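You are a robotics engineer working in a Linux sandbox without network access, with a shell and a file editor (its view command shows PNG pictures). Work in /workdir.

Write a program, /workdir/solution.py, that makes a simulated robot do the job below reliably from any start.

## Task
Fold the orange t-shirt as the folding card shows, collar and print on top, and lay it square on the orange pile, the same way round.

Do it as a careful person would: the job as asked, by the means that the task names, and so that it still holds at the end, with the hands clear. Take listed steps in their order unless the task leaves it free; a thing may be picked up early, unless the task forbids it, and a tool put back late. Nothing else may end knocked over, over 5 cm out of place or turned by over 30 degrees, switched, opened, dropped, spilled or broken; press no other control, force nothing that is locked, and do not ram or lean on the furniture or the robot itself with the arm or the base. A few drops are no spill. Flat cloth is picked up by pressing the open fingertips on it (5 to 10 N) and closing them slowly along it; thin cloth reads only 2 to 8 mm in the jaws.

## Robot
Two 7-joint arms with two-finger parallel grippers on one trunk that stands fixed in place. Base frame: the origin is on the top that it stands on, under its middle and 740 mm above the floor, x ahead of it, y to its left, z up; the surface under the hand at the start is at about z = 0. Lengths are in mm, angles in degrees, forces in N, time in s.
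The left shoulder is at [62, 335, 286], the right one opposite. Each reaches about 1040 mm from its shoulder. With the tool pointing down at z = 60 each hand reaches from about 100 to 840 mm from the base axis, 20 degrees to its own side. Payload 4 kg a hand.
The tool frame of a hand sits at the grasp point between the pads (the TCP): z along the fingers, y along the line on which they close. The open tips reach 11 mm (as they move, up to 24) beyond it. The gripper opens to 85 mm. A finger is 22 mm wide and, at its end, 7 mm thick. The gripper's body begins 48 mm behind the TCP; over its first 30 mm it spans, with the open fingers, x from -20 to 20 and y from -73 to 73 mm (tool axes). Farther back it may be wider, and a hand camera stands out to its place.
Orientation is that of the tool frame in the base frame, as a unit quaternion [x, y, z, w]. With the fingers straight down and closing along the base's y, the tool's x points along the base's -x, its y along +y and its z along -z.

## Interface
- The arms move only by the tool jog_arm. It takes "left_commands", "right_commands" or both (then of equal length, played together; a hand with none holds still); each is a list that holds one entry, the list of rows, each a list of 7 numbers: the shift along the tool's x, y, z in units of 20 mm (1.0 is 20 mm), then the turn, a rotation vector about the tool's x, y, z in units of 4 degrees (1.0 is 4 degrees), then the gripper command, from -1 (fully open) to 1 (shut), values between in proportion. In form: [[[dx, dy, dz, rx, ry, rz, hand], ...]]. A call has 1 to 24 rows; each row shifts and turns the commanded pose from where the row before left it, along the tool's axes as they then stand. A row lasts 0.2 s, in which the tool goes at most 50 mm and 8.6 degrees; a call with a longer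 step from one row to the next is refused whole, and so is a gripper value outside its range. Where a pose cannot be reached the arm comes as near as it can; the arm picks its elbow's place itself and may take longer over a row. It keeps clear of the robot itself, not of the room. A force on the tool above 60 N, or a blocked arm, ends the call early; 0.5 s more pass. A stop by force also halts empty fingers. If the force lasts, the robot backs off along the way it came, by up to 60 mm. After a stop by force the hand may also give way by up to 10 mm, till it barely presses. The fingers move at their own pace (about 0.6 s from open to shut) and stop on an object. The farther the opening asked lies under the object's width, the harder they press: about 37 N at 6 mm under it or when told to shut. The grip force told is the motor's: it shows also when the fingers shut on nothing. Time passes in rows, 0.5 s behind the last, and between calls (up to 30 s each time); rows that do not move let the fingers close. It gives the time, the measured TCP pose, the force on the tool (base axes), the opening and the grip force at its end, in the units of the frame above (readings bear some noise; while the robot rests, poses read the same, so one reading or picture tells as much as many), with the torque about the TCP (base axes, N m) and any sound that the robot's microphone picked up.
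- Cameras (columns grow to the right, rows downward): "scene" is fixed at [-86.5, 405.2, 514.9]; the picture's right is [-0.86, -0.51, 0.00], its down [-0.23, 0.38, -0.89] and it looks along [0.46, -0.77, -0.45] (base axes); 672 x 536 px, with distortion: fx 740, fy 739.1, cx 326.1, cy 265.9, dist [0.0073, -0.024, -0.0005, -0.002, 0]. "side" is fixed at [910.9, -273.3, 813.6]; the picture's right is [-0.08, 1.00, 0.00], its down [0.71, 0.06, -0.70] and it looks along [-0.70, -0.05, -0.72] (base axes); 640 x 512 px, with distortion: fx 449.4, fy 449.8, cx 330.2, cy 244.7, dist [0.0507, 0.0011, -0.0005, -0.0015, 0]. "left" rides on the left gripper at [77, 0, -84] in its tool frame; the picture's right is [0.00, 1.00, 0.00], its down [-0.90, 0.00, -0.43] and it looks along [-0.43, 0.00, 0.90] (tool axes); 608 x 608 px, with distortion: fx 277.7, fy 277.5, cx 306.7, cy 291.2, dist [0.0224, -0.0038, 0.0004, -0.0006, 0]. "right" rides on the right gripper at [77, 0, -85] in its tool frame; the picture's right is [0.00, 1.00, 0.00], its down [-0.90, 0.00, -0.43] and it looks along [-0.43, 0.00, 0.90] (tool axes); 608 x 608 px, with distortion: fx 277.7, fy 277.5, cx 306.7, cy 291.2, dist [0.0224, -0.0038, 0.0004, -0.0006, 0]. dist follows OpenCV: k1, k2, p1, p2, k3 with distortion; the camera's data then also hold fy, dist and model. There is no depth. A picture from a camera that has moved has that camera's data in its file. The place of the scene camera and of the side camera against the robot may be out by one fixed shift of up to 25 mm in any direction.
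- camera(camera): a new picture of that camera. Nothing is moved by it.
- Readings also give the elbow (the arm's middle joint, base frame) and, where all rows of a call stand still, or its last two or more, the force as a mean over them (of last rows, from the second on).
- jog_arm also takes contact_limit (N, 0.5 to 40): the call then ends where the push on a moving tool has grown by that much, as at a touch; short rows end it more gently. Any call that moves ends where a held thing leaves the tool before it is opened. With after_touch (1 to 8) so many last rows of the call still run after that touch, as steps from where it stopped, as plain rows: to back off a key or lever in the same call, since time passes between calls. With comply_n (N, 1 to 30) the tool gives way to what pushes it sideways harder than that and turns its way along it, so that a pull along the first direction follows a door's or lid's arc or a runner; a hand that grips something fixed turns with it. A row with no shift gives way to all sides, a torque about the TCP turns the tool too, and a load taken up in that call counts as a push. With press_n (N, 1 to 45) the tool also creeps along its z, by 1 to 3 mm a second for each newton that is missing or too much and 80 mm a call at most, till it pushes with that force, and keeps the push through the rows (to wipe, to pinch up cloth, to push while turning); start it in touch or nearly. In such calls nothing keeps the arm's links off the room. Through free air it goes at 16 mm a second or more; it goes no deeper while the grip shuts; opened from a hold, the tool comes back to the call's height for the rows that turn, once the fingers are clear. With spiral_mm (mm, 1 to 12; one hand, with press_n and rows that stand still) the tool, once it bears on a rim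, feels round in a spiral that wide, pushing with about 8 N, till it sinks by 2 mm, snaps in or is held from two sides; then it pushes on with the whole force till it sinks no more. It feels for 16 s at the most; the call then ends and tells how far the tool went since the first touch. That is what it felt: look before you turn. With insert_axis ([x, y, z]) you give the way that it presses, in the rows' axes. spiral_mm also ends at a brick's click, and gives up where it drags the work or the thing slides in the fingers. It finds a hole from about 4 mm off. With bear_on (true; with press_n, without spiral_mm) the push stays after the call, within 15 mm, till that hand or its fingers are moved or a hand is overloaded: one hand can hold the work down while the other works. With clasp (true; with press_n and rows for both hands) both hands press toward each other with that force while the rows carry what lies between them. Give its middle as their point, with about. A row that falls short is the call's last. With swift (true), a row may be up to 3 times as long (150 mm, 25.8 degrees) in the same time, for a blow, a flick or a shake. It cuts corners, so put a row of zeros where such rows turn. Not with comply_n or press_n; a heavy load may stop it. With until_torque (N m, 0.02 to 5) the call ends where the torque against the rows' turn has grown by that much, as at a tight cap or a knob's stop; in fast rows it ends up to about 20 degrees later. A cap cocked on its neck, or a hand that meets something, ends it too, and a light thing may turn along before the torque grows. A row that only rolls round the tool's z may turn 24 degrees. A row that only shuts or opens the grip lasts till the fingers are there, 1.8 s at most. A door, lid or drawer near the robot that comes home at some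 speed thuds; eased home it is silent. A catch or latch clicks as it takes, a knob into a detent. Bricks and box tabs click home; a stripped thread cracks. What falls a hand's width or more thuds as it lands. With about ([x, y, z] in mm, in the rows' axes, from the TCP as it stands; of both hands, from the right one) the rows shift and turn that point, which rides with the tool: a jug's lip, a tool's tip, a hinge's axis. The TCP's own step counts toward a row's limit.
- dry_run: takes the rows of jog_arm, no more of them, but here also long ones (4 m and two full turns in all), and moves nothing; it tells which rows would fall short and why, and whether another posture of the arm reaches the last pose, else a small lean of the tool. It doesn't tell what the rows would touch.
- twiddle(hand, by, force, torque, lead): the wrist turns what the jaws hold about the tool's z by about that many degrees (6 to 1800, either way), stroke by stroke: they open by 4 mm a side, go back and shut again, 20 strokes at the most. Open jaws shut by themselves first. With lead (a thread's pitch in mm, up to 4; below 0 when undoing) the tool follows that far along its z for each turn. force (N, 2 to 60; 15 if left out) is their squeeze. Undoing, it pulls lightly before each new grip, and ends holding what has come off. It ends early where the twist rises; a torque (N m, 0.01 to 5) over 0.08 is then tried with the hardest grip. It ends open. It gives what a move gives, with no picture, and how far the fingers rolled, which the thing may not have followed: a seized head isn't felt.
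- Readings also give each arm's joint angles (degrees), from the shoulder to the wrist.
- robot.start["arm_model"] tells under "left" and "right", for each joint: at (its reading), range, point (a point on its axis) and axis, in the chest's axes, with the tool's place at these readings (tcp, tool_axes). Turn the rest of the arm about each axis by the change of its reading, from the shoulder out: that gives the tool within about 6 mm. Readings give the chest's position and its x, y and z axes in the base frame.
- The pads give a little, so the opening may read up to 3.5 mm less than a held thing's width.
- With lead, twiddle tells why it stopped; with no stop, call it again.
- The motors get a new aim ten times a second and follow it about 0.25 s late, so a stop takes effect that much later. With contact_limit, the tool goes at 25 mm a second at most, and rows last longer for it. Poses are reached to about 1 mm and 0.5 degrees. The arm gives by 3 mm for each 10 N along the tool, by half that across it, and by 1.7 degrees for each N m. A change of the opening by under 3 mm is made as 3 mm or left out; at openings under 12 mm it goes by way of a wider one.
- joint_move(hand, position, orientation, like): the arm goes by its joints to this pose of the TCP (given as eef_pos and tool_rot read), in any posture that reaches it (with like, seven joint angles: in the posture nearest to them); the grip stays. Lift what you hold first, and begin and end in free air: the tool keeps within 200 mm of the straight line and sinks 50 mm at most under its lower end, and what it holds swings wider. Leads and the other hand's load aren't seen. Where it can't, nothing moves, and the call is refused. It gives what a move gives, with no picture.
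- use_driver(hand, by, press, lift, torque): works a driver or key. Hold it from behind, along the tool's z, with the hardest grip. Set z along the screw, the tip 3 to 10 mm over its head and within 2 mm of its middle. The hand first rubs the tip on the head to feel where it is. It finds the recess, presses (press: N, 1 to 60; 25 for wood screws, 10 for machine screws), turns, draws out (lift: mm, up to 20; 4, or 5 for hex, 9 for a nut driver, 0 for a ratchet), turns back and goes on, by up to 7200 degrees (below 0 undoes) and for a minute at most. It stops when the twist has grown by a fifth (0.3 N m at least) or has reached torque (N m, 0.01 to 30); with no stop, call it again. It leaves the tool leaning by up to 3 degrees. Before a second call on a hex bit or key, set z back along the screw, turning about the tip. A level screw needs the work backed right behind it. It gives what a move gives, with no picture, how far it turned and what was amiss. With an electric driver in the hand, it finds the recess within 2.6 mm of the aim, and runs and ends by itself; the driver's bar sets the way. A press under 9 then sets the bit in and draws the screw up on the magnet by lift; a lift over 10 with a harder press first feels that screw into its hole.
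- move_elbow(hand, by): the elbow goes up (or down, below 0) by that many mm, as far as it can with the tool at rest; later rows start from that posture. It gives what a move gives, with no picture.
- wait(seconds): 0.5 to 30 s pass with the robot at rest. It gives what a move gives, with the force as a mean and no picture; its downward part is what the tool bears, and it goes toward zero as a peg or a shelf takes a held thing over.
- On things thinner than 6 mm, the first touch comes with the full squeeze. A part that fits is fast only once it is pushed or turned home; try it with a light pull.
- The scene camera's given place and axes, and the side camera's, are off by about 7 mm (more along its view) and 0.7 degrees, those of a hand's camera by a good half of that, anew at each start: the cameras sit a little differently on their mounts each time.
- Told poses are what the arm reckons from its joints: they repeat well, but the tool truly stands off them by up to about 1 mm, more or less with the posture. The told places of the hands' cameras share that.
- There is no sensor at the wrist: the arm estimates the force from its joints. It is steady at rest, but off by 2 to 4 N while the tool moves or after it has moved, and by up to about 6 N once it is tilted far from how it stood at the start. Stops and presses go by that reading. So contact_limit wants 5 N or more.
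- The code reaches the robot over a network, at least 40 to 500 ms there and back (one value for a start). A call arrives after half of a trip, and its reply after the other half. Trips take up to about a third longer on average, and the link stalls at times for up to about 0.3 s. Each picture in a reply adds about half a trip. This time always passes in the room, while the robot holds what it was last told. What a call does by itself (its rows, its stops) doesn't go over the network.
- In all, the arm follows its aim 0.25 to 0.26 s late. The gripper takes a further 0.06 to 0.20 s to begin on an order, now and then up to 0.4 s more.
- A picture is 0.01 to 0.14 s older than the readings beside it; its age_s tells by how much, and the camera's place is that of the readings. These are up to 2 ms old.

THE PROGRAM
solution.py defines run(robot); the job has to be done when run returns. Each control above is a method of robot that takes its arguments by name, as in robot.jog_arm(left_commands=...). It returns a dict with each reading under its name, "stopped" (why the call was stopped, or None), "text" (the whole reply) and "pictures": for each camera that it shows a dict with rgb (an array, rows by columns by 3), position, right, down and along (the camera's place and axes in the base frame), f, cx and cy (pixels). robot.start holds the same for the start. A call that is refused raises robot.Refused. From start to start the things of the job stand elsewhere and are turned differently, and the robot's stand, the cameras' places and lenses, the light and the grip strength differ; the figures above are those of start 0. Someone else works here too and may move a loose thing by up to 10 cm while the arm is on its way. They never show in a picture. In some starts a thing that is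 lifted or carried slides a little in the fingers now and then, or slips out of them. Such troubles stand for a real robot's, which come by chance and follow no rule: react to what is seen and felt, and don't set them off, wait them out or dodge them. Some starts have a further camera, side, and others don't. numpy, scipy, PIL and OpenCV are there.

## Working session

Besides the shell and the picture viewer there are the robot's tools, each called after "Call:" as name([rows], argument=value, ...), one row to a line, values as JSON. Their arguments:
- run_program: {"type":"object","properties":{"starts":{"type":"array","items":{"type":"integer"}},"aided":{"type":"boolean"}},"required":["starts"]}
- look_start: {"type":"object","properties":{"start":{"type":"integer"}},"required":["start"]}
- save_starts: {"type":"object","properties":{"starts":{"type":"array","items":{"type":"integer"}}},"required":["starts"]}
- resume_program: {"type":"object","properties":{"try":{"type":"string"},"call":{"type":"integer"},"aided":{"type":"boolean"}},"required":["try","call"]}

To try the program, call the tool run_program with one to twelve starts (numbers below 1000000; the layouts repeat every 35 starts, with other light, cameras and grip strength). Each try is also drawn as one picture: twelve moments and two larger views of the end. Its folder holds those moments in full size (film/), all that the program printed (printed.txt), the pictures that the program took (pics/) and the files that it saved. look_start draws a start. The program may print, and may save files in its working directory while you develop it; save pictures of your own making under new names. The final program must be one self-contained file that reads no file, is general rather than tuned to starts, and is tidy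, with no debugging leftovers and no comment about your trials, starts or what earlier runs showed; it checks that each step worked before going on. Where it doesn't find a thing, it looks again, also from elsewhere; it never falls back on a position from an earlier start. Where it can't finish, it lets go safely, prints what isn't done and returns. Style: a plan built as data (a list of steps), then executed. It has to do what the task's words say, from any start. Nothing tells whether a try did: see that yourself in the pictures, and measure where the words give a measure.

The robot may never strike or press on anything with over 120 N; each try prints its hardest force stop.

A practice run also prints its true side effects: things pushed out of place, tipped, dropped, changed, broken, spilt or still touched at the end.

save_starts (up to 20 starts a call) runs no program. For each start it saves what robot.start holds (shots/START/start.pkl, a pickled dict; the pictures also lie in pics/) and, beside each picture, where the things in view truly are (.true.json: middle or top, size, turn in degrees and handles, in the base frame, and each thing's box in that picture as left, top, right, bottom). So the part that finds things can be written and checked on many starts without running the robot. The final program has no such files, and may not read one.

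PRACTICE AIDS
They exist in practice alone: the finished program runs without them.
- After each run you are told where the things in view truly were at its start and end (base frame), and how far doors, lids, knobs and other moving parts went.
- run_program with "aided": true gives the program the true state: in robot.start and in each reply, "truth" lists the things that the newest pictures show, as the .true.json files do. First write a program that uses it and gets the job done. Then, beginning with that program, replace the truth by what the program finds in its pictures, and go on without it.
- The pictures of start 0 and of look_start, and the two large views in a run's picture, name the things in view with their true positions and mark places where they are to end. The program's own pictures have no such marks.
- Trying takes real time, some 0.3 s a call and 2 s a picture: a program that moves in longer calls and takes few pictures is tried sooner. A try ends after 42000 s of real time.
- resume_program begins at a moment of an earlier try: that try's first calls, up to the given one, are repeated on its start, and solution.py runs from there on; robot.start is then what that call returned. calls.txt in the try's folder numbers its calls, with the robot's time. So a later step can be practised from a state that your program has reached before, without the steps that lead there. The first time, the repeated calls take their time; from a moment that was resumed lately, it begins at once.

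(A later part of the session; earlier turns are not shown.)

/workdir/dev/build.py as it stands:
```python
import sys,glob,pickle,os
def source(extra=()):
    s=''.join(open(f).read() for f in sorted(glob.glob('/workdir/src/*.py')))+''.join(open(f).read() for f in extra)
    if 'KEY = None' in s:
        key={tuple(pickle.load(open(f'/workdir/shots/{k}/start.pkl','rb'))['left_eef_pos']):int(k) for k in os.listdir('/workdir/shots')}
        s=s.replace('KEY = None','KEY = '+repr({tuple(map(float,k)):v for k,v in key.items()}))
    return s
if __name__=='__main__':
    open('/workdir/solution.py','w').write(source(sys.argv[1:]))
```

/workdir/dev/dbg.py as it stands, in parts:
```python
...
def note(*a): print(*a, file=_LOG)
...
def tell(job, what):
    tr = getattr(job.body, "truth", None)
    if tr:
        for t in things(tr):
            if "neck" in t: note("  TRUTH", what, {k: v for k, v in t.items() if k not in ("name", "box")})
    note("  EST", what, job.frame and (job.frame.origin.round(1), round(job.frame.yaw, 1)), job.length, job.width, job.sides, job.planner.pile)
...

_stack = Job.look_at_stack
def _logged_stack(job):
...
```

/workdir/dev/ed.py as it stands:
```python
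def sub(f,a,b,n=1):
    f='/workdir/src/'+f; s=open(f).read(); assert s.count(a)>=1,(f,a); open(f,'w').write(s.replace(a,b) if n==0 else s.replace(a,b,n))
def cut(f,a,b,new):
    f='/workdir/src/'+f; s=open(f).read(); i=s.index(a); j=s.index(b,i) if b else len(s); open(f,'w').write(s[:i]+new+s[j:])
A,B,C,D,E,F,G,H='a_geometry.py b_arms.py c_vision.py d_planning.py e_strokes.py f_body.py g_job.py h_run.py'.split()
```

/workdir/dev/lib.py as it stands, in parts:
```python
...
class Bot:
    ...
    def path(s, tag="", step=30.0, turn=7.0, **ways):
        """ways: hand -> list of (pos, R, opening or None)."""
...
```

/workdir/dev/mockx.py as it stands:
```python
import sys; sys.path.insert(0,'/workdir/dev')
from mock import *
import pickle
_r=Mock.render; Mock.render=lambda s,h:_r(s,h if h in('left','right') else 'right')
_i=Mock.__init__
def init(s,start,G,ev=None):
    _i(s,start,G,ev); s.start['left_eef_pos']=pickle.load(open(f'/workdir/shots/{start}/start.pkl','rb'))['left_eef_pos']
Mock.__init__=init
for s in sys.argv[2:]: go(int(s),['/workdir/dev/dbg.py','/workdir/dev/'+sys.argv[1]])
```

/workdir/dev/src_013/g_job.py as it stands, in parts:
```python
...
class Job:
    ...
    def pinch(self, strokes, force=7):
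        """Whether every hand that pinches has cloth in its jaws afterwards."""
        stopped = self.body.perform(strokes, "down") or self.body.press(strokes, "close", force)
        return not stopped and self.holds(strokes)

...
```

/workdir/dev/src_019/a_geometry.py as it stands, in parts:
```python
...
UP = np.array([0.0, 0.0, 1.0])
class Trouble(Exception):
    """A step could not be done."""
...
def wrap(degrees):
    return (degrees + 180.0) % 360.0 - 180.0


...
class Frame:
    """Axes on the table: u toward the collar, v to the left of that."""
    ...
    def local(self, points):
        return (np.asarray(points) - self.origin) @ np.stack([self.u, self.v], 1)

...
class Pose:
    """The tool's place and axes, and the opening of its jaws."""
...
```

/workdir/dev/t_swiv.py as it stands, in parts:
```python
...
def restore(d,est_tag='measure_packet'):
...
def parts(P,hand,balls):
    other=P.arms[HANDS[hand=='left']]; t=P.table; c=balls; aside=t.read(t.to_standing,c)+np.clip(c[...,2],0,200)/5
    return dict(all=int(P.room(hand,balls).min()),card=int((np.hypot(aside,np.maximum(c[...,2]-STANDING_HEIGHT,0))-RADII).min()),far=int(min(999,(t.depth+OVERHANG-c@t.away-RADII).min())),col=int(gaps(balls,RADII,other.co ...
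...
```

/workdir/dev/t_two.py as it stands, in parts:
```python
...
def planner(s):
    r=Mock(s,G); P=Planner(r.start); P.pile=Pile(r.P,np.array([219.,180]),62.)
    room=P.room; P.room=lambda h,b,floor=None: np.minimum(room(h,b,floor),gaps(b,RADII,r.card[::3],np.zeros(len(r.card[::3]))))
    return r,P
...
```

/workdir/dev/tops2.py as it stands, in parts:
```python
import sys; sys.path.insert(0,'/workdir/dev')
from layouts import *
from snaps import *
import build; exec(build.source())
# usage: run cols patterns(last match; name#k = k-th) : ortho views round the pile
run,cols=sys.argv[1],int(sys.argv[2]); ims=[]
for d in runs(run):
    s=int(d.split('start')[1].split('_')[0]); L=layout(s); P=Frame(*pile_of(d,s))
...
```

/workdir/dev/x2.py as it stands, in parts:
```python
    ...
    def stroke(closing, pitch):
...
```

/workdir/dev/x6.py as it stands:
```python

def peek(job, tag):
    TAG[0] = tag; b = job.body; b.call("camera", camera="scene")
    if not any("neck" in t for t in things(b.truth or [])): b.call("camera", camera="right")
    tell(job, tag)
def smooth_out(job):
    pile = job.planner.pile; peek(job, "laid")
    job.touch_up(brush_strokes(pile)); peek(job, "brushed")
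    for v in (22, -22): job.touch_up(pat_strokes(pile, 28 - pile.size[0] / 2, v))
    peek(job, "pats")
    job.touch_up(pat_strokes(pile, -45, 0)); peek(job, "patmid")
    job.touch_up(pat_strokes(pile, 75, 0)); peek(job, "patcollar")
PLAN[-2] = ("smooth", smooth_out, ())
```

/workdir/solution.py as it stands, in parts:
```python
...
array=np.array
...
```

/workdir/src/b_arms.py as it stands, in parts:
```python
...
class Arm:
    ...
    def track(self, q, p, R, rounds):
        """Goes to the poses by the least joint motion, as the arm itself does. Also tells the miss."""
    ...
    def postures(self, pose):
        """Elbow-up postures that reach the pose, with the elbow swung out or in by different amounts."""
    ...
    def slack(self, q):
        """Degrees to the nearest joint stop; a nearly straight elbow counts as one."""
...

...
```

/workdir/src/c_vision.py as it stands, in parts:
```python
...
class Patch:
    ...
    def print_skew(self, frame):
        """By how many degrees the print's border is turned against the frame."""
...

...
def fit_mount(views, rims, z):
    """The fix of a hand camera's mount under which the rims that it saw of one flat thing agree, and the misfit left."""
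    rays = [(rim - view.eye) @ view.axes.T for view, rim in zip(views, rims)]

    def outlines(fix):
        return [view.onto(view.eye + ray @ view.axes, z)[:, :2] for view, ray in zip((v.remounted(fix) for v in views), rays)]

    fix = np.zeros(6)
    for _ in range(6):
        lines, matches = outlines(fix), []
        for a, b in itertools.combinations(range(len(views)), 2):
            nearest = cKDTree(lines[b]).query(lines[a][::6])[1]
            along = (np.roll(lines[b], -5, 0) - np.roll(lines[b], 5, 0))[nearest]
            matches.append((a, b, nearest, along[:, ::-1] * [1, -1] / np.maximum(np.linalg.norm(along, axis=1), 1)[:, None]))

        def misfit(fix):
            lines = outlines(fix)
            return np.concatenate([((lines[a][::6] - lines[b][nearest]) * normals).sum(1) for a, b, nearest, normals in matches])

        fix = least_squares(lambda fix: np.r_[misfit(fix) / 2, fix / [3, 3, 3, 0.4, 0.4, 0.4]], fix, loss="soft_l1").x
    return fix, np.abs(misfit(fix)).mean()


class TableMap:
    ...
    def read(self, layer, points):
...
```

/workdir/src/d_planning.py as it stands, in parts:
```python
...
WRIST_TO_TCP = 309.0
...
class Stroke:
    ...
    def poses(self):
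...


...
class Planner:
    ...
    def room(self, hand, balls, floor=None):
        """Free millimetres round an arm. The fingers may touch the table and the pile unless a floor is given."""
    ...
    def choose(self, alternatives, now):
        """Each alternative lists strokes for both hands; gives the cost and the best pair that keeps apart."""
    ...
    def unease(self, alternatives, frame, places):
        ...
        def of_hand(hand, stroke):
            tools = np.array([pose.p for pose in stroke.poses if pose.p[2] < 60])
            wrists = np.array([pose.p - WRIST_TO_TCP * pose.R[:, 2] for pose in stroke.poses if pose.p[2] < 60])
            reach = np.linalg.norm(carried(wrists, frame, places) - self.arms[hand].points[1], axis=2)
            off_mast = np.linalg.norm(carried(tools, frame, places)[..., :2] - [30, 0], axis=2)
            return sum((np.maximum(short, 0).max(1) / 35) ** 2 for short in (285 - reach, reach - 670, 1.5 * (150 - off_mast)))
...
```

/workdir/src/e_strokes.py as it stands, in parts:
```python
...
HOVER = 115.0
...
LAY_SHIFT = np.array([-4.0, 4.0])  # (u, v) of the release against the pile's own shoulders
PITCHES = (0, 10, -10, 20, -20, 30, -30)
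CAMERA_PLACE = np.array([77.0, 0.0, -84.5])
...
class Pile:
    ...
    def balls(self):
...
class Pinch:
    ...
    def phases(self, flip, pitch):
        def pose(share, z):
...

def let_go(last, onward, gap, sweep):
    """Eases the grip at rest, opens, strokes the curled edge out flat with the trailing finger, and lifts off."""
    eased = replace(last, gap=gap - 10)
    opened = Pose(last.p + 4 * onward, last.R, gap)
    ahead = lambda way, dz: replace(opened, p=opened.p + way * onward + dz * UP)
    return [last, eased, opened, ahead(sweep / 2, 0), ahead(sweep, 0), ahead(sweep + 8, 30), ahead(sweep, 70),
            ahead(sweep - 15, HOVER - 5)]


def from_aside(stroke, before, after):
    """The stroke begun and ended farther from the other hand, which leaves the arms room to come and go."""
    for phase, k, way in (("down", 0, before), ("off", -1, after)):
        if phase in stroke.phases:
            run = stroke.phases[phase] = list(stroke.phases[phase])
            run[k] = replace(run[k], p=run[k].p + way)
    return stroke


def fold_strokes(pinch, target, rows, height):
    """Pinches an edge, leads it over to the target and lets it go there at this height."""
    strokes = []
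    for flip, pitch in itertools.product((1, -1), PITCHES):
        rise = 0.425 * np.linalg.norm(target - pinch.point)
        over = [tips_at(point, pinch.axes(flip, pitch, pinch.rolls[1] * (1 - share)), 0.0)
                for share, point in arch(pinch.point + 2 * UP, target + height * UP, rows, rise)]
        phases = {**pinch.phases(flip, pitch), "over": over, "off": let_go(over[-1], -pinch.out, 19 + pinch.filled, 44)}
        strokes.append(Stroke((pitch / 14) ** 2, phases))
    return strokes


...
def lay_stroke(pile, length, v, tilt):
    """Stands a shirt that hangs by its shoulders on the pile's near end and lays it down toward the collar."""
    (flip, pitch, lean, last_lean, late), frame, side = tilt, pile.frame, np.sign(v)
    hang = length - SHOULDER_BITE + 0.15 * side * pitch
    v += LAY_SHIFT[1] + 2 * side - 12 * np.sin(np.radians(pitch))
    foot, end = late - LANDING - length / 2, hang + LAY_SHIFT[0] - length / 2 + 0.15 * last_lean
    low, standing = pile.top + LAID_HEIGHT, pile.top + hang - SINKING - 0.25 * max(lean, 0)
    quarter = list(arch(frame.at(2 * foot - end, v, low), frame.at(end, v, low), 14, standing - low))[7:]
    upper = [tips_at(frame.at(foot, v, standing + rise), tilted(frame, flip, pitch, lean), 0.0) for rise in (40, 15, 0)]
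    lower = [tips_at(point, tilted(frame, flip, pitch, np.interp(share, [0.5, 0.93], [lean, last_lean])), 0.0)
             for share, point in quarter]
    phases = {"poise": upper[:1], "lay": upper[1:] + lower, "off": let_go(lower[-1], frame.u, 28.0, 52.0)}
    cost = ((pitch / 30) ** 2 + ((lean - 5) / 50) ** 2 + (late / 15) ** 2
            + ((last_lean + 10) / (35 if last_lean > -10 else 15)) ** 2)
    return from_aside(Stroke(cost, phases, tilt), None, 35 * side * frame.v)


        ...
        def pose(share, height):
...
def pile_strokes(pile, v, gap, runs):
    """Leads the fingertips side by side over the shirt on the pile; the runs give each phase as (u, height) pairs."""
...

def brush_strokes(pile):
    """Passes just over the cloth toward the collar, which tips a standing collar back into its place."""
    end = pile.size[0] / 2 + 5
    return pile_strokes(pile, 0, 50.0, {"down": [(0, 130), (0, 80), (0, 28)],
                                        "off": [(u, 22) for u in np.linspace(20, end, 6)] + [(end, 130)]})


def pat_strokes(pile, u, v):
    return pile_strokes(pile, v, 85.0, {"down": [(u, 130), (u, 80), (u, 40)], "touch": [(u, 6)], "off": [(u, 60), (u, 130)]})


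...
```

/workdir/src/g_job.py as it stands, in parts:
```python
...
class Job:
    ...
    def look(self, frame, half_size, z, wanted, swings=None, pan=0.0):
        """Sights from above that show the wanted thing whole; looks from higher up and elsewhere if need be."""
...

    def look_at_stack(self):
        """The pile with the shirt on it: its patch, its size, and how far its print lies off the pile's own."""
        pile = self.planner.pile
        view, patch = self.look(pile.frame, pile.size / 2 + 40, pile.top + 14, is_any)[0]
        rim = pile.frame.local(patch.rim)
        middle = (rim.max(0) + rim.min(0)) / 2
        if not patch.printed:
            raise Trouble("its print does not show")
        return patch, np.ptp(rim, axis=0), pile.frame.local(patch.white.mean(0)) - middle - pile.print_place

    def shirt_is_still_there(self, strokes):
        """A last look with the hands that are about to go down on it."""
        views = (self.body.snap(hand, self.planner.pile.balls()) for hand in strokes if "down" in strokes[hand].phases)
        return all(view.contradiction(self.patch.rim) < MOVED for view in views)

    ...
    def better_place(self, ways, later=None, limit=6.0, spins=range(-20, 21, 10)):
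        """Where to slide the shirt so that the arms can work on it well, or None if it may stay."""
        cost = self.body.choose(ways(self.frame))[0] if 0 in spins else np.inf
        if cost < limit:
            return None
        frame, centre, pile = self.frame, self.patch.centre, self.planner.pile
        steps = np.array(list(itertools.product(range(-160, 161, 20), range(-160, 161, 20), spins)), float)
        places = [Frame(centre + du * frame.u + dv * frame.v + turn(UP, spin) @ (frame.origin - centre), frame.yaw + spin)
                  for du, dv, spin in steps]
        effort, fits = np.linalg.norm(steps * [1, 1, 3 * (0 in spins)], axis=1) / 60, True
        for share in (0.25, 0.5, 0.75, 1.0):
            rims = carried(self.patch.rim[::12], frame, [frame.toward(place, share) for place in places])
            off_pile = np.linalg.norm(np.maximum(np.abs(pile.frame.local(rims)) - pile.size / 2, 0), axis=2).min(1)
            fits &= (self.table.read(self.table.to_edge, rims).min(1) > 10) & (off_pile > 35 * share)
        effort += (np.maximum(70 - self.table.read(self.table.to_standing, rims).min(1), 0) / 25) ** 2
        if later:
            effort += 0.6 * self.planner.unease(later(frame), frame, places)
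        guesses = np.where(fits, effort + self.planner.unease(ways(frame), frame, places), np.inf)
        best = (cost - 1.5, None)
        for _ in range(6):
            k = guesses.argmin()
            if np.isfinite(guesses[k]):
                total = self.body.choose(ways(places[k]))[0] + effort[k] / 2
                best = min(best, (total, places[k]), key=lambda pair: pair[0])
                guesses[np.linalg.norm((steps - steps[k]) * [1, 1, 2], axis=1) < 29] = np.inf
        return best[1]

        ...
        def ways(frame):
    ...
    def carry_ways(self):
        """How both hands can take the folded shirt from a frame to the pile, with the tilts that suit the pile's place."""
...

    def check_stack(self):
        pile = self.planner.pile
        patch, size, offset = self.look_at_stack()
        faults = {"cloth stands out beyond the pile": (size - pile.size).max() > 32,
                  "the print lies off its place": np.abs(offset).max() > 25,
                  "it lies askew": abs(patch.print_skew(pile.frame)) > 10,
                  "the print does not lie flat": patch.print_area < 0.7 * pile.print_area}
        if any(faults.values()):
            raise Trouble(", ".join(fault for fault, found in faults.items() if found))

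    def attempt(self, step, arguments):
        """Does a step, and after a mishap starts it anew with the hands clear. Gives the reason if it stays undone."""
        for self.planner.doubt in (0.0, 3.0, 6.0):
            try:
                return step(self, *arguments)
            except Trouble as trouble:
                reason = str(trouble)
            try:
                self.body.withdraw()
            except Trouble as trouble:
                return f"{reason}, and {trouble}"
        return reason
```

```bash
cd /workdir; cat > dev/t_die.py <<'E'
from t_swiv import *
job=restore('runs/'+sys.argv[1]); P=job.planner; ways=job.carry_ways(); fr=Frame(np.array([540.,-80,0]),180.)
def die(hand,st):
    arm=P.arms[hand]; q=arm.postures(st.poses[0]); n=len(q); names=[k for k,r in st.phases.items() for _ in r]; alive=np.ones(n,bool)
    for k,p in enumerate(st.poses):
        q,miss=arm.track(q,np.tile(p.p,(n,1)),np.tile(p.R,(n,1,1)),12 if k==0 else 3); q=wrap(q) if k==0 else q
        b=arm.balls(q,np.full(n,p.gap)); ok=(miss<3)&(P.room(hand,b)>-4)&(arm.slack(q)>2)
        if not (alive&ok).any():
            i=np.flatnonzero(alive)[len(np.flatnonzero(alive))//2]; return st.tilt,k,names[k],'miss %.0f slack %.0f'%(miss[i],arm.slack(q[i])),q[i].round().astype(int),parts(P,hand,b[i])
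        alive&=ok
    return st.tilt,'ok'
for st in ways(fr)[0]['left'][::3]: print(*die('left',st))
E
OMP_NUM_THREADS=1 python3 dev/t_die.py 023_start53
```

```text
(1, 24, -15, -25, 0) 20 lift miss 42 slack -10 [ 30  65  48   1 -47 114  61] {'all': 129, 'card': 243, 'far': 129, 'col': 472}
(1, 24, -15, -25, 12) 20 lift miss 42 slack -10 [ 30  65  48   1 -47 114  61] {'all': 129, 'card': 243, 'far': 129, 'col': 472}
(1, 24, 0, -25, 0) 20 lift miss 42 slack -10 [ 30  65  48   1 -47 114  61] {'all': 129, 'card': 243, 'far': 129, 'col': 472}
(1, 24, 0, -25, 12) 20 lift miss 42 slack -10 [ 30  65  48   1 -47 114  61] {'all': 129, 'card': 243, 'far': 129, 'col': 472}
(1, 36, -15, -25, 0) 20 lift miss 42 slack -10 [ 30  65  48   1 -47 114  61] {'all': 129, 'card': 243, 'far': 129, 'col': 472}
(1, 36, 0, -25, 0) 20 lift miss 42 slack -10 [ 30  65  48   1 -47 114  61] {'all': 129, 'card': 243, 'far': 129, 'col': 472}
(1, 48, 0, -10, 0) 20 lift miss 42 slack -10 [ 30  65  48   1 -47 114  61] {'all': 129, 'card': 243, 'far': 129, 'col': 472}
(-1, 24, -15, -25, 0) 20 lift miss 42 slack -10 [  30   65   48    1  -47  114 -119] {'all': 129, 'card': 210, 'far': 129, 'col': 472}
(-1, 24, -15, -25, 12) 20 lift miss 42 slack -10 [  30   65   48    1  -47  114 -119] {'all': 129, 'card': 210, 'far': 129, 'col': 472}
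(-1, 24, 0, -25, 0) 20 lift miss 42 slack -10 [  30   65   48    1  -47  114 -119] {'all': 129, 'card': 210, 'far': 129, 'col': 472}
(-1, 24, 0, -25, 12) 20 lift miss 42 slack -10 [  30   65   48    1  -47  114 -119] {'all': 129, 'card': 210, 'far': 129, 'col': 472}
(-1, 36, 0, -25, 0) 20 lift miss 42 slack -10 [  30   65   48    1  -47  114 -119] {'all': 129, 'card': 210, 'far': 129, 'col': 472}
```

View /workdir/view/a.png

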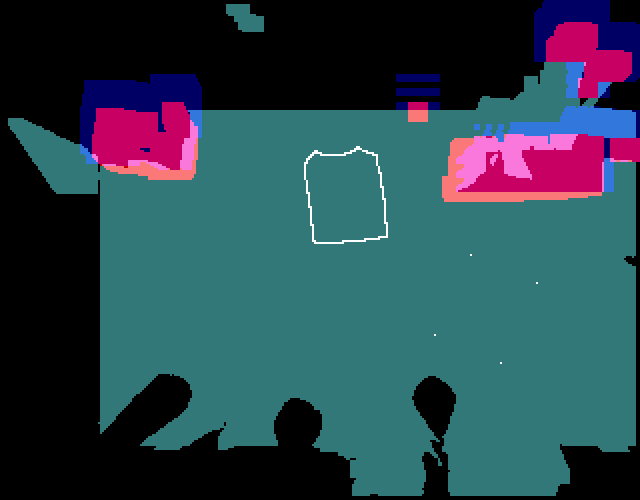

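```bash
cd /workdir; python3 - <<'E'
import sys; sys.path.insert(0,'dev')
from ed import *
cut(E,'def let_go(','def from_aside','''def let_go(last, onward, gap, path):
    """Eases the grip at rest, opens, and tips the curled edge over with the trailing finger; the path is (way, rise)."""
    dip = max(0.0, gap / 2 * last.R[2, 1] * np.sign(last.R[:, 1] @ onward))
    end = path[-1][0]
    return [last, replace(last, gap=gap - 10)] + [Pose(last.p + way * onward + (rise + dip) * UP, last.R, gap)
                                                  for way, rise in (*path, (end, 35), (end - 5, 70), (end - 20, HOVER - 5))]


''')
sub(E,'let_go(over[-1], -pinch.out, 19 + pinch.filled, 44)}','let_go(over[-1], -pinch.out, 19 + pinch.filled, FLAT_SWEEP)}')
sub(E,'let_go(lower[-1], frame.u, 28.0, 52.0)','let_go(lower[-1], frame.u, 28.0, ARCHED_SWEEP)')
sub(E,'PITCHES =','''FLAT_SWEEP = ((4, 0), (22, 0), (44, 0), (50, 18))
ARCHED_SWEEP = ((4, 13), (25, 17), (45, 11), (55, 5))  # clear of the laid shirt, which the lightest touch drags along
PITCHES =''')
cut(E,'def brush_strokes','def pat_strokes','''def brush_strokes(pile):
    """Dips over the cloth toward the collar, which tips a standing collar back into its place."""
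    return pile_strokes(pile, 0, 50.0, {"down": [(20, 130), (20, 80), (20, 42)],
                                        "off": [(55, 33), (85, 25), (85, 60), (85, 130)]})


''')
cut(D,'            tools = np.array([pose.p','            reach =','''            poses = [pose for phase in ("close", "over", "lift") for pose in stroke.phases.get(phase, ())]
            tools = np.array([pose.p for pose in poses if pose.p[2] < 60])
            wrists = np.array([pose.p - WRIST_TO_TCP * pose.R[:, 2] for pose in poses])
''')
cut(G,'        for _ in range(6):\n            k = guesses','        return best[1]','''        for tried in range(24):
            k = guesses.argmin()
            if np.isinf(guesses[k]) or tried >= 6 and np.isfinite(best[0]):
                break
            total = self.body.choose(ways(places[k]))[0] + effort[k] / 2
            best = min(best, (total, places[k]), key=lambda pair: pair[0])
            guesses[np.linalg.norm((steps - steps[k]) * [1, 1, 2], axis=1) < 29] = np.inf
''')
cut(G,'    def look_at_stack','    def shirt_is_still','')
cut(G,'    def check_stack','    def attempt','''    def check_stack(self):
        pile = self.planner.pile
        patch = self.look(pile.frame, pile.size / 2 + 40, pile.top + 20, is_any)[0][1]
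        if not patch.printed:
            raise Trouble("its print does not show")
        faults = {"cloth stands out beyond the pile": (np.abs(pile.frame.local(patch.rim)) - pile.size / 2).max() > 25,
                  "the print lies off its place": np.abs(pile.frame.local(patch.white.mean(0)) - pile.print_place).max() > 25,
                  "it lies askew": abs(patch.print_skew(pile.frame)) > 10,
                  "the print does not lie flat": patch.print_area < 0.7 * pile.print_area}
        if any(faults.values()):
            raise Trouble(", ".join(fault for fault, found in faults.items() if found))

''')
s=open('dev/dbg.py').read(); s=s[:s.index('_stack = Job.look_at_stack')]+'''_look = Job.look
def _logged_look(job, *a, **k):
    r = _look(job, *a, **k)
    if TAG[0] == "check_stack":
        pile = job.planner.pile; patch = r[0][1]; rim = pile.frame.local(patch.rim); tell(job, "end")
        if patch.printed: note("  STACK", (-rim.min(0) - pile.size / 2).round(), (rim.max(0) - pile.size / 2).round(), (pile.frame.local(patch.white.mean(0)) - pile.print_place).round(), "%.1f %.2f" % (patch.print_skew(pile.frame), patch.print_area / pile.print_area))
    return r
Job.look = _logged_look
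'''; open('dev/dbg.py','w').write(s)
E
export OMP_NUM_THREADS=1; python3 dev/t_swiv.py 023_start53 | cut -c1-150; cd /tmp/w; python3 /workdir/dev/mockx.py x6.py 18 1; grep STACK log.txt; cd /workdir; python3 dev/build.py dev/dbg.py dev/x6.py
```

```text
Frame(origin=array([ 561.8, -115. ,    0. ]), yaw=6.4) Frame(origin=array([ 277.34680067, -466.1203815 ,    0.        ]), yaw=-24.04802112967208) [0.9
3.3 [380.  24. 133.] left 236 (2.3, (1, 36, 0, -10, 0), {'all': 34, 'card': 141, 'far': 180, 'col': 40}) right 216 (0.6, (-1, 0, 15, -10, 0), {'all': 
3.4 [345. -20. 133.] left 202 (2.3, (1, 36, 0, -10, 0), {'all': 34, 'card': 141, 'far': 215, 'col': 40}) right 247 (0.6, (-1, 0, 15, -10, 0), {'all': 
3.4 [375.  59. 133.] left 235 (2.2, (1, 36, 0, -10, 0), {'all': 34, 'card': 141, 'far': 195, 'col': 40}) right 230 (0.6, (-1, 0, 15, -10, 0), {'all': 
3.4 [340.  20. 133.] left 250 (2.3, (1, 36, 0, -10, 0), {'all': 34, 'card': 141, 'far': 219, 'col': 40}) right 239 (0.6, (-1, 0, 15, -10, 0), {'all': 
3.6 [359.  17. 133.] left 197 (2.4, (1, 36, -15, -10, 0), {'all': 22, 'card': 141, 'far': 210, 'col': 28}) right 225 (0.6, (-1, 0, 15, -10, 0), {'all'
3.8 [385. -16. 133.] left 168 (2.8, (1, 36, 0, -10, 0), {'all': 34, 'card': 141, 'far': 181, 'col': 40}) right 264 (0.5, (-1, 0, 15, -10, 0), {'all': 
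Frame(origin=array([485.03093582, -62.14853158,   0.        ]), yaw=-170.0)
The shirt lies folded on its pile.
18 fold2; fold2; fold2; slide r 72 -180; laid [-4.  3.] {'arms': (10, 'joint'), 'card': (7, 'joint'), 'mast': (44, 'jog'), 'slack': (6, 'jog')} t 181 cloth 40 moves 38 pics 39 cpu 45
The shirt lies folded on its pile.
1 fold2; fold2; fold2; slide r 0 174; laid [-4.  3.] {'arms': (8, 'joint'), 'card': (4361, 'jog'), 'mast': (28, 'jog'), 'slack': (4, 'jog')} t 191 cloth 40 moves 37 pics 39 cpu 41
  STACK [3. 7.] [23. 11.] [-4.  3.] -1.2 0.96
```

Call:
run_program(starts=[71,72,78,93,96,88,104,77,81,84,91,95], aided=true)

```text
start 71: the program ran to its end; ended at 316 s after 121 calls; force stops 0; side effects: none; picture: runs/025_start71/film.png
truly, at the start (base frame, mm): orange t-shirt middle [384.0, 25.0, 2.0], its own corners (two of the hem, then the upper outer ends) [[170.0, -164.0, 2.0], [137.0, 168.0, 2.0], [474.0, 287.0, 3.0], [523.0, -215.0, 3.0]], the middle of its top edge [586.0, 44.0, 2.0], 100% lying open; folded orange t-shirt middle [357.0, -449.0, 52.0], turned -118.0 degrees; folded orange t-shirt middle [362.0, -443.0, 31.0], turned -117.0 degrees; folded orange t-shirt middle [354.0, -446.0, 10.0], turned -119.0 degrees; tissue carton middle [680.0, 470.0, 40.0], turned -95.0 degrees; folding card middle [642.0, -534.0, 133.0], turned -88.0 degrees
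truly, at the end (base frame, mm): orange t-shirt middle [354.0, -447.0, 75.0], its own corners (two of the hem, then the upper outer ends) [[473.0, -458.0, 74.0], [425.0, -502.0, 71.0], [396.0, -411.0, 73.0], [349.0, -506.0, 76.0]], the middle of its top edge [448.0, -482.0, 72.0], 26% lying open; folded orange t-shirt middle [357.0, -449.0, 52.0], turned -118.0 degrees; folded orange t-shirt middle [362.0, -443.0, 31.0], turned -117.0 degrees; folded orange t-shirt middle [354.0, -446.0, 10.0], turned -119.0 degrees
The shirt lies folded on its pile.

start 72: the program ran to its end; ended at 276 s after 127 calls; force stops 0; side effects: none; picture: runs/025_start72/film.png
truly, at the start (base frame, mm): orange t-shirt middle [364.0, -50.0, 2.0], its own corners (two of the hem, then the upper outer ends) [[112.0, -183.0, 2.0], [157.0, 146.0, 2.0], [512.0, 184.0, 3.0], [444.0, -316.0, 3.0]], the middle of its top edge [565.0, -77.0, 2.0], 100% lying open; folding card middle [554.0, -590.0, 133.0], turned -93.0 degrees; folded orange t-shirt middle [160.0, -528.0, 52.0], turned -97.0 degrees; folded orange t-shirt middle [166.0, -529.0, 31.0], turned -96.0 degrees; folded orange t-shirt middle [160.0, -536.0, 10.0], turned -99.0 degrees; tissue carton middle [630.0, 370.0, 40.0], turned -95.0 degrees
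truly, at the end (base frame, mm): orange t-shirt middle [152.0, -532.0, 73.0], its own corners (two of the hem, then the upper outer ends) [[262.0, -498.0, 72.0], [245.0, -557.0, 77.0], [184.0, -483.0, 72.0], [169.0, -582.0, 77.0]], the middle of its top edge [251.0, -543.0, 75.0], 26% lying open; folded orange t-shirt middle [160.0, -528.0, 52.0], turned -97.0 degrees; folded orange t-shirt middle [166.0, -529.0, 31.0], turned -96.0 degrees; folded orange t-shirt middle [160.0, -536.0, 10.0], turned -99.0 degrees
The shirt lies folded on its pile.

start 78: the program ran to its end; ended at 321 s after 125 calls; force stops 0; side effects: none; picture: runs/025_start78/film.png
truly, at the start (base frame, mm): orange t-shirt middle [380.0, -46.0, 2.0], its own corners (two of the hem, then the upper outer ends) [[119.0, -162.0, 2.0], [187.0, 164.0, 2.0], [544.0, 177.0, 3.0], [441.0, -317.0, 3.0]], the middle of its top edge [579.0, -87.0, 2.0], 100% lying open; folding card middle [577.0, -629.0, 133.0], turned -87.0 degrees; folded orange t-shirt middle [188.0, -517.0, 52.0], turned -97.0 degrees; folded orange t-shirt middle [193.0, -517.0, 31.0], turned -96.0 degrees; folded orange t-shirt middle [187.0, -524.0, 10.0], turned -98.0 degrees
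truly, at the end (base frame, mm): orange t-shirt middle [190.0, -517.0, 74.0], its own corners (two of the hem, then the upper outer ends) [[298.0, -501.0, 78.0], [266.0, -577.0, 72.0], [229.0, -462.0, 72.0], [202.0, -581.0, 78.0]], the middle of its top edge [294.0, -527.0, 70.0], 25% lying open; folded orange t-shirt middle [188.0, -517.0, 52.0], turned -97.0 degrees; folded orange t-shirt middle [193.0, -517.0, 31.0], turned -96.0 degrees; folded orange t-shirt middle [187.0, -524.0, 10.0], turned -98.0 degrees
The shirt lies folded on its pile.

start 93: the program ran to its end; ended at 319 s after 131 calls; force stops 0; side effects: none; picture: runs/025_start93/film.png
truly, at the start (base frame, mm): orange t-shirt middle [343.0, 41.0, 2.0], its own corners (two of the hem, then the upper outer ends) [[267.0, -234.0, 2.0], [58.0, 25.0, 2.0], [274.0, 309.0, 3.0], [590.0, -84.0, 3.0]], the middle of its top edge [501.0, 168.0, 2.0], 100% lying open; folded orange t-shirt middle [504.0, -470.0, 52.0], turned -29.0 degrees; folded orange t-shirt middle [502.0, -461.0, 31.0], turned -28.0 degrees; folded orange t-shirt middle [503.0, -467.0, 10.0], turned -31.0 degrees; folding card middle [826.0, -228.0, 133.0], turned -41.0 degrees
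truly, at the end (base frame, mm): orange t-shirt middle [501.0, -468.0, 74.0], its own corners (two of the hem, then the upper outer ends) [[538.0, -369.0, 78.0], [575.0, -388.0, 75.0], [458.0, -413.0, 74.0], [562.0, -480.0, 76.0]], the middle of its top edge [556.0, -386.0, 76.0], 25% lying open; folded orange t-shirt middle [504.0, -470.0, 52.0], turned -29.0 degrees; tissue carton middle [184.0, 495.0, 40.0], turned -50.0 degrees; folded orange t-shirt middle [502.0, -461.0, 31.0], turned -28.0 degrees; folded orange t-shirt middle [503.0, -467.0, 10.0], turned -31.0 degrees
The shirt lies folded on its pile.

start 96: the program ran to its end; ended at 331 s after 137 calls; force stops 0; side effects: none; picture: runs/025_start96/film.png
truly, at the start (base frame, mm): orange t-shirt middle [333.0, -84.0, 2.0], its own corners (two of the hem, then the upper outer ends) [[80.0, -215.0, 2.0], [128.0, 114.0, 2.0], [483.0, 149.0, 3.0], [410.0, -350.0, 3.0]], the middle of its top edge [534.0, -113.0, 2.0], 100% lying open; folding card middle [589.0, -565.0, 133.0], turned -94.0 degrees; tissue carton middle [630.0, 370.0, 40.0], turned -95.0 degrees; folded orange t-shirt middle [157.0, -519.0, 52.0], turned -71.0 degrees; folded orange t-shirt middle [161.0, -514.0, 31.0], turned -70.0 degrees
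truly, at the end (base frame, mm): orange t-shirt middle [146.0, -523.0, 75.0], its own corners (two of the hem, then the upper outer ends) [[233.0, -462.0, 79.0], [244.0, -516.0, 71.0], [161.0, -465.0, 73.0], [177.0, -570.0, 77.0]], the middle of its top edge [230.0, -473.0, 77.0], 27% lying open; folded orange t-shirt middle [157.0, -519.0, 52.0], turned -71.0 degrees; folded orange t-shirt middle [161.0, -514.0, 31.0], turned -70.0 degrees; folded orange t-shirt middle [158.0, -520.0, 10.0], turned -72.0 degrees
The shirt lies folded on its pile.

start 88: the program ran to its end; ended at 320 s after 125 calls; force stops 0; side effects: none; picture: runs/025_start88/film.png
truly, at the start (base frame, mm): orange t-shirt middle [460.0, -86.0, 2.0], its own corners (two of the hem, then the upper outer ends) [[260.0, -290.0, 2.0], [204.0, 39.0, 2.0], [530.0, 182.0, 3.0], [616.0, -315.0, 3.0]], the middle of its top edge [660.0, -52.0, 2.0], 100% lying open; folded orange t-shirt middle [277.0, -466.0, 52.0], turned -116.0 degrees; folded orange t-shirt middle [282.0, -461.0, 31.0], turned -115.0 degrees; folded orange t-shirt middle [274.0, -463.0, 10.0], turned -117.0 degrees; folding card middle [653.0, -601.0, 133.0], turned -91.0 degrees; tissue carton middle [680.0, 370.0, 40.0], turned -95.0 degrees
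truly, at the end (base frame, mm): orange t-shirt middle [270.0, -456.0, 75.0], its own corners (two of the hem, then the upper outer ends) [[375.0, -472.0, 78.0], [351.0, -535.0, 77.0], [313.0, -419.0, 76.0], [269.0, -512.0, 76.0]], the middle of its top edge [370.0, -498.0, 75.0], 26% lying open; folded orange t-shirt middle [277.0, -466.0, 52.0], turned -116.0 degrees; folded orange t-shirt middle [282.0, -461.0, 31.0], turned -115.0 degrees; folded orange t-shirt middle [274.0, -463.0, 10.0], turned -117.0 degrees
The shirt lies folded on its pile.

start 104: the program ran to its end; ended at 294 s after 136 calls; force stops 0; side effects: none; picture: runs/025_start104/film.png
truly, at the start (base frame, mm): orange t-shirt middle [290.0, -67.0, 2.0], its own corners (two of the hem, then the upper outer ends) [[246.0, -349.0, 2.0], [9.0, -115.0, 2.0], [191.0, 191.0, 3.0], [550.0, -163.0, 3.0]], the middle of its top edge [433.0, 77.0, 2.0], 100% lying open; folded orange t-shirt middle [533.0, -460.0, 52.0], turned -23.0 degrees; folded orange t-shirt middle [533.0, -455.0, 31.0], turned -22.0 degrees; folded orange t-shirt middle [536.0, -461.0, 10.0], turned -24.0 degrees; folding card middle [831.0, -224.0, 133.0], turned -40.0 degrees
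truly, at the end (base frame, mm): orange t-shirt middle [533.0, -463.0, 73.0], its own corners (two of the hem, then the upper outer ends) [[544.0, -354.0, 77.0], [597.0, -375.0, 74.0], [492.0, -426.0, 72.0], [597.0, -457.0, 76.0]], the middle of its top edge [570.0, -376.0, 69.0], 26% lying open; folded orange t-shirt middle [533.0, -460.0, 52.0], turned -23.0 degrees; tissue carton middle [184.0, 495.0, 40.0], turned -50.0 degrees; folded orange t-shirt middle [533.0, -455.0, 31.0], turned -22.0 degrees; folded orange t-shirt middle [536.0, -461.0, 10.0], turned -24.0 degrees
The shirt lies folded on its pile.

start 77: the program ran to its end; ended at 378 s after 150 calls; force stops 0; side effects: none; picture: runs/025_start77/film.png
truly, at the start (base frame, mm): orange t-shirt middle [294.0, 18.0, 2.0], its own corners (two of the hem, then the upper outer ends) [[328.0, -266.0, 2.0], [36.0, -105.0, 2.0], [128.0, 240.0, 3.0], [570.0, -3.0, 3.0]], the middle of its top edge [391.0, 195.0, 2.0], 100% lying open; folded orange t-shirt middle [532.0, -405.0, 52.0], turned -41.0 degrees; folded orange t-shirt middle [531.0, -393.0, 31.0], turned -40.0 degrees; folded orange t-shirt middle [533.0, -402.0, 10.0], turned -42.0 degrees; folding card middle [819.0, -191.0, 133.0], turned -43.0 degrees
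truly, at the end (base frame, mm): orange t-shirt middle [521.0, -408.0, 73.0], its own corners (two of the hem, then the upper outer ends) [[571.0, -316.0, 72.0], [597.0, -357.0, 76.0], [506.0, -350.0, 74.0], [578.0, -429.0, 76.0]], the middle of its top edge [593.0, -335.0, 70.0], 25% lying open; folded orange t-shirt middle [532.0, -405.0, 52.0], turned -41.0 degrees; tissue carton middle [184.0, 495.0, 40.0], turned -50.0 degrees; folded orange t-shirt middle [531.0, -393.0, 31.0], turned -40.0 degrees; folded orange t-shirt middle [533.0, -402.0, 10.0], turned -42.0 degrees
The shirt lies folded on its pile.

start 81: the program ran to its end; ended at 322 s after 132 calls; force stops 0; side effects: none; picture: runs/025_start81/film.png
truly, at the start (base frame, mm): orange t-shirt middle [290.0, -15.0, 2.0], its own corners (two of the hem, then the upper outer ends) [[298.0, -300.0, 2.0], [22.0, -114.0, 2.0], [145.0, 221.0, 3.0], [563.0, -62.0, 3.0]], the middle of its top edge [403.0, 153.0, 2.0], 100% lying open; folded orange t-shirt middle [510.0, -351.0, 52.0], turned -20.0 degrees; folded orange t-shirt middle [511.0, -348.0, 31.0], turned -19.0 degrees; folded orange t-shirt middle [514.0, -355.0, 10.0], turned -21.0 degrees; folding card middle [848.0, -252.0, 133.0], turned -45.0 degrees
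truly, at the end (base frame, mm): orange t-shirt middle [503.0, -366.0, 73.0], its own corners (two of the hem, then the upper outer ends) [[497.0, -264.0, 75.0], [563.0, -287.0, 78.0], [456.0, -334.0, 73.0], [560.0, -354.0, 76.0]], the middle of its top edge [542.0, -270.0, 78.0], 27% lying open; folded orange t-shirt middle [510.0, -351.0, 52.0], turned -20.0 degrees; tissue carton middle [184.0, 495.0, 40.0], turned -50.0 degrees; folded orange t-shirt middle [511.0, -348.0, 31.0], turned -19.0 degrees; folded orange t-shirt middle [514.0, -355.0, 10.0], turned -21.0 degrees
The shirt lies folded on its pile.

start 84: the program ran to its end; ended at 347 s after 131 calls; force stops 0; side effects: none; picture: runs/025_start84/film.png
truly, at the start (base frame, mm): orange t-shirt middle [348.0, -7.0, 2.0], its own corners (two of the hem, then the upper outer ends) [[294.0, -287.0, 2.0], [65.0, -45.0, 2.0], [259.0, 255.0, 3.0], [605.0, -112.0, 3.0]], the middle of its top edge [496.0, 132.0, 2.0], 100% lying open; folded orange t-shirt middle [440.0, -351.0, 52.0], turned -54.0 degrees; folded orange t-shirt middle [445.0, -349.0, 31.0], turned -53.0 degrees; folded orange t-shirt middle [445.0, -358.0, 10.0], turned -56.0 degrees; folding card middle [827.0, -222.0, 133.0], turned -53.0 degrees
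truly, at the end (base frame, mm): orange t-shirt middle [429.0, -357.0, 73.0], its own corners (two of the hem, then the upper outer ends) [[486.0, -270.0, 77.0], [529.0, -328.0, 72.0], [409.0, -306.0, 74.0], [482.0, -388.0, 76.0]], the middle of its top edge [503.0, -279.0, 70.0], 27% lying open; folded orange t-shirt middle [440.0, -351.0, 52.0], turned -54.0 degrees; tissue carton middle [184.0, 495.0, 40.0], turned -50.0 degrees; folded orange t-shirt middle [445.0, -349.0, 31.0], turned -53.0 degrees; folded orange t-shirt middle [445.0, -358.0, 10.0], turned -56.0 degrees
The shirt lies folded on its pile.

start 91: the program ran to its end; ended at 291 s after 128 calls; force stops 0; side effects: none; picture: runs/025_start91/film.png
truly, at the start (base frame, mm): orange t-shirt middle [307.0, -17.0, 2.0], its own corners (two of the hem, then the upper outer ends) [[299.0, -302.0, 2.0], [34.0, -100.0, 2.0], [176.0, 227.0, 3.0], [577.0, -79.0, 3.0]], the middle of its top edge [430.0, 144.0, 2.0], 100% lying open; folded orange t-shirt middle [449.0, -402.0, 52.0], turned -17.0 degrees; folded orange t-shirt middle [449.0, -399.0, 31.0], turned -16.0 degrees; folded orange t-shirt middle [454.0, -406.0, 10.0], turned -19.0 degrees
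truly, at the end (base frame, mm): orange t-shirt middle [444.0, -419.0, 73.0], its own corners (two of the hem, then the upper outer ends) [[436.0, -319.0, 74.0], [496.0, -337.0, 73.0], [402.0, -375.0, 72.0], [498.0, -406.0, 77.0]], the middle of its top edge [470.0, -322.0, 70.0], 27% lying open; folded orange t-shirt middle [450.0, -402.0, 52.0], turned -17.0 degrees; tissue carton middle [184.0, 495.0, 40.0], turned -50.0 degrees; folded orange t-shirt middle [449.0, -399.0, 31.0], turned -16.0 degrees; folded orange t-shirt middle [454.0, -406.0, 10.0], turned -19.0 degrees
The shirt lies folded on its pile.

start 95: the program ran to its end; ended at 331 s after 131 calls; force stops 0; side effects: none; picture: runs/025_start95/film.png
truly, at the start (base frame, mm): orange t-shirt middle [358.0, 36.0, 2.0], its own corners (two of the hem, then the upper outer ends) [[268.0, -235.0, 2.0], [73.0, 34.0, 2.0], [303.0, 307.0, 3.0], [598.0, -101.0, 2.0]], the middle of its top edge [522.0, 155.0, 2.0], 100% lying open; folded orange t-shirt middle [470.0, -414.0, 52.0], turned -44.0 degrees; folded orange t-shirt middle [471.0, -404.0, 31.0], turned -42.0 degrees; folded orange t-shirt middle [471.0, -415.0, 10.0], turned -45.0 degrees; folding card middle [826.0, -229.0, 133.0], turned -50.0 degrees
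truly, at the end (base frame, mm): orange t-shirt middle [458.0, -422.0, 73.0], its own corners (two of the hem, then the upper outer ends) [[507.0, -330.0, 72.0], [538.0, -365.0, 75.0], [420.0, -360.0, 76.0], [520.0, -440.0, 77.0]], the middle of its top edge [528.0, -344.0, 70.0], 26% lying open; folded orange t-shirt middle [471.0, -415.0, 52.0], turned -43.0 degrees; tissue carton middle [184.0, 495.0, 40.0], turned -50.0 degrees; folded orange t-shirt middle [471.0, -405.0, 31.0], turned -42.0 degrees; folded orange t-shirt middle [471.0, -415.0, 10.0], turned -45.0 degrees
The shirt lies folded on its pile.
```

```bash
cd /workdir; R=$(ls runs | tail -1 | cut -c1-3); python3 dev/res.py $R laid brushed pats patmid patcollar | cut -c1-230; python3 dev/tops2.py $R 6 check_stack
```

```text
71 pk [231,190] top 33.0 ['-1,24,-15,-25,0', '1,0,0,-10,0'] contra 0.0 0.002 0.018 STACK [-8.  1.] [-2.  5.] [ 0. -3.] 1.8 1.23
    tops [102, 102, 97, 95, 94] necks [97, 97, 95, 95, 95] mid [-4,0] corn [[-86,-90],[-85,89],[103,-76],[103,102]] hem [107,85] neck [96,14]
72 pk [232,189] top 33.0 ['1,36,75,10,24', '1,0,0,-10,0'] contra 0.008 0.000 0.014 TROUBLE the robot refused: it found no way there; nothing moved STACK [-4.  6.] [-5. -0.] [ -7. -11.] 4.8 1.35
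    tops [106, 110, 96, 95, 92] necks [49, 80, 90, 90, 92] mid [-7,-5] corn [[-97,-99],[-105,79],[104,-84],[98,94]] hem [98,88] neck [92,-4]
77 pk [234,182] top 35.0 ['1,36,30,-10,0', '1,0,0,-10,0'] contra 0.0 0.008 0.006 STACK [-1. -5.] [-0.  8.] [-2.  9.] -5.4 1.22
    tops [99, 99, 98, 98, 92] necks [92, 92, 91, 91, 92] mid [-9,6] corn [[-105,-77],[-104,99],[93,-80],[94,92]] hem [93,79] neck [93,0]
78 pk [231,180] top 40.0 ['1,36,60,-10,24', '1,-15,0,-10,0'] contra 0.0 0.000 0.019 TROUBLE the robot refused: it found no way there; nothing moved STACK [-8. -3.] [ 9. -0.] [ 7. -4.] -0.8 1.48
    tops [111, 112, 102, 102, 96] necks [75, 77, 106, 106, 106] mid [2,0] corn [[-93,-83],[-96,81],[106,-82],[103,96]] hem [107,85] neck [106,3]
81 pk [238,186] top 32.0 ['1,24,30,-10,0', '1,0,0,-10,0'] contra 0.0 0.018 0.007 TROUBLE the robot refused: it found no way there; nothing moved STACK [4. 3.] [-8.  3.] [-9. -2.] -0.2 1.36
    tops [109, 105, 104, 104, 92] necks [82, 87, 87, 87, 87] mid [-16,1] corn [[-109,-96],[-116,91],[95,-80],[78,102]] hem [77,78] neck [87,-2]
84 pk [232,188] top 38.0 ['-1,12,45,-10,0', '1,0,15,-10,0'] contra 0.005 0.044 0.010 STACK [1. 6.] [-3. 10.] [-1.  2.] 3.7 1.23
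    tops [97, 97, 91, 91, 91] necks [94, 94, 93, 93, 93] mid [-12,2] corn [[-103,-96],[-114,81],[93,-85],[91,100]] hem [85,86] neck [93,21]
88 pk [235,192] top 31.0 ['-1,36,0,-10,0', '1,-15,15,-10,0'] contra 0.002 0.019 0.028 TROUBLE the robot refused: it found no way there; nothing moved STACK [-0. -4.] [-2.  5.] [-3.  8.] 1.0 1.20
    tops [106, 106, 103, 99, 98] necks [97, 98, 95, 94, 97] mid [-11,6] corn [[-103,-84],[-97,96],[95,-85],[89,93]] hem [91,97] neck [98,12]
91 pk [234,187] top 29.0 ['1,12,45,10,0', '1,0,0,-10,0'] contra 0.001 0.055 0.007 TROUBLE the robot refused: it found no way there; nothing moved STACK [7. 7.] [-7.  7.] [-14.  -3.] 4.1 1.25
    tops [98, 98, 95, 95, 93] necks [79, 79, 79, 79, 82] mid [-18,1] corn [[-103,-100],[-119,86],[96,-73],[78,102]] hem [75,76] neck [82,4]
93 pk [233,183] top 39.0 ['1,36,45,10,0', '1,0,0,-10,0'] contra 0.002 0.011 0.019 STACK [-7. -3.] [2. 4.] [ 2. -0.] -3.2 1.31
    tops [116, 105, 104, 104, 100] necks [64, 98, 97, 97, 98] mid [0,4] corn [[-101,-78],[-85,95],[107,-85],[107,84]] hem [105,106] neck [99,-5]
95 pk [232,182] top 38.0 ['1,24,30,-10,0', '1,0,0,-10,0'] contra 0.0 0.061 0.008 STACK [ 2. -1.] [-6.  2.] [-6.  2.] 2.1 1.34
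    tops [107, 107, 103, 101, 92] necks [89, 90, 90, 90, 90] mid [-14,5] corn [[-103,-82],[-111,92],[96,-74],[85,96]] hem [87,82] neck [91,7]
96 pk [228,192] top 37.0 ['1,12,75,30,36', '1,0,0,-10,0'] contra 0.003 0.000 0.006 TROUBLE the robot refused: it found no way there; nothing moved TROUBLE the robot refused: it found no way there; nothing moved STACK [-3.  4.] [-8
    tops [105, 105, 102, 99, 99] necks [83, 83, 83, 83, 83] mid [-12,0] corn [[-103,-91],[-95,87],[98,-87],[98,88]] hem [90,83] neck [84,20]
104 pk [231,182] top 34.0 ['1,36,45,10,0', '1,0,0,-10,0'] contra 0.004 0.010 0.012 TROUBLE the robot refused: it found no way there; nothing moved STACK [-8.  2.] [-0. -1.] [-2. -6.] -1.5 1.15
    tops [102, 102, 102, 102, 98] necks [91, 91, 91, 91, 91] mid [-3,-1] corn [[-90,-96],[-94,81],[109,-71],[96,95]] hem [102,103] neck [92,-1]
```

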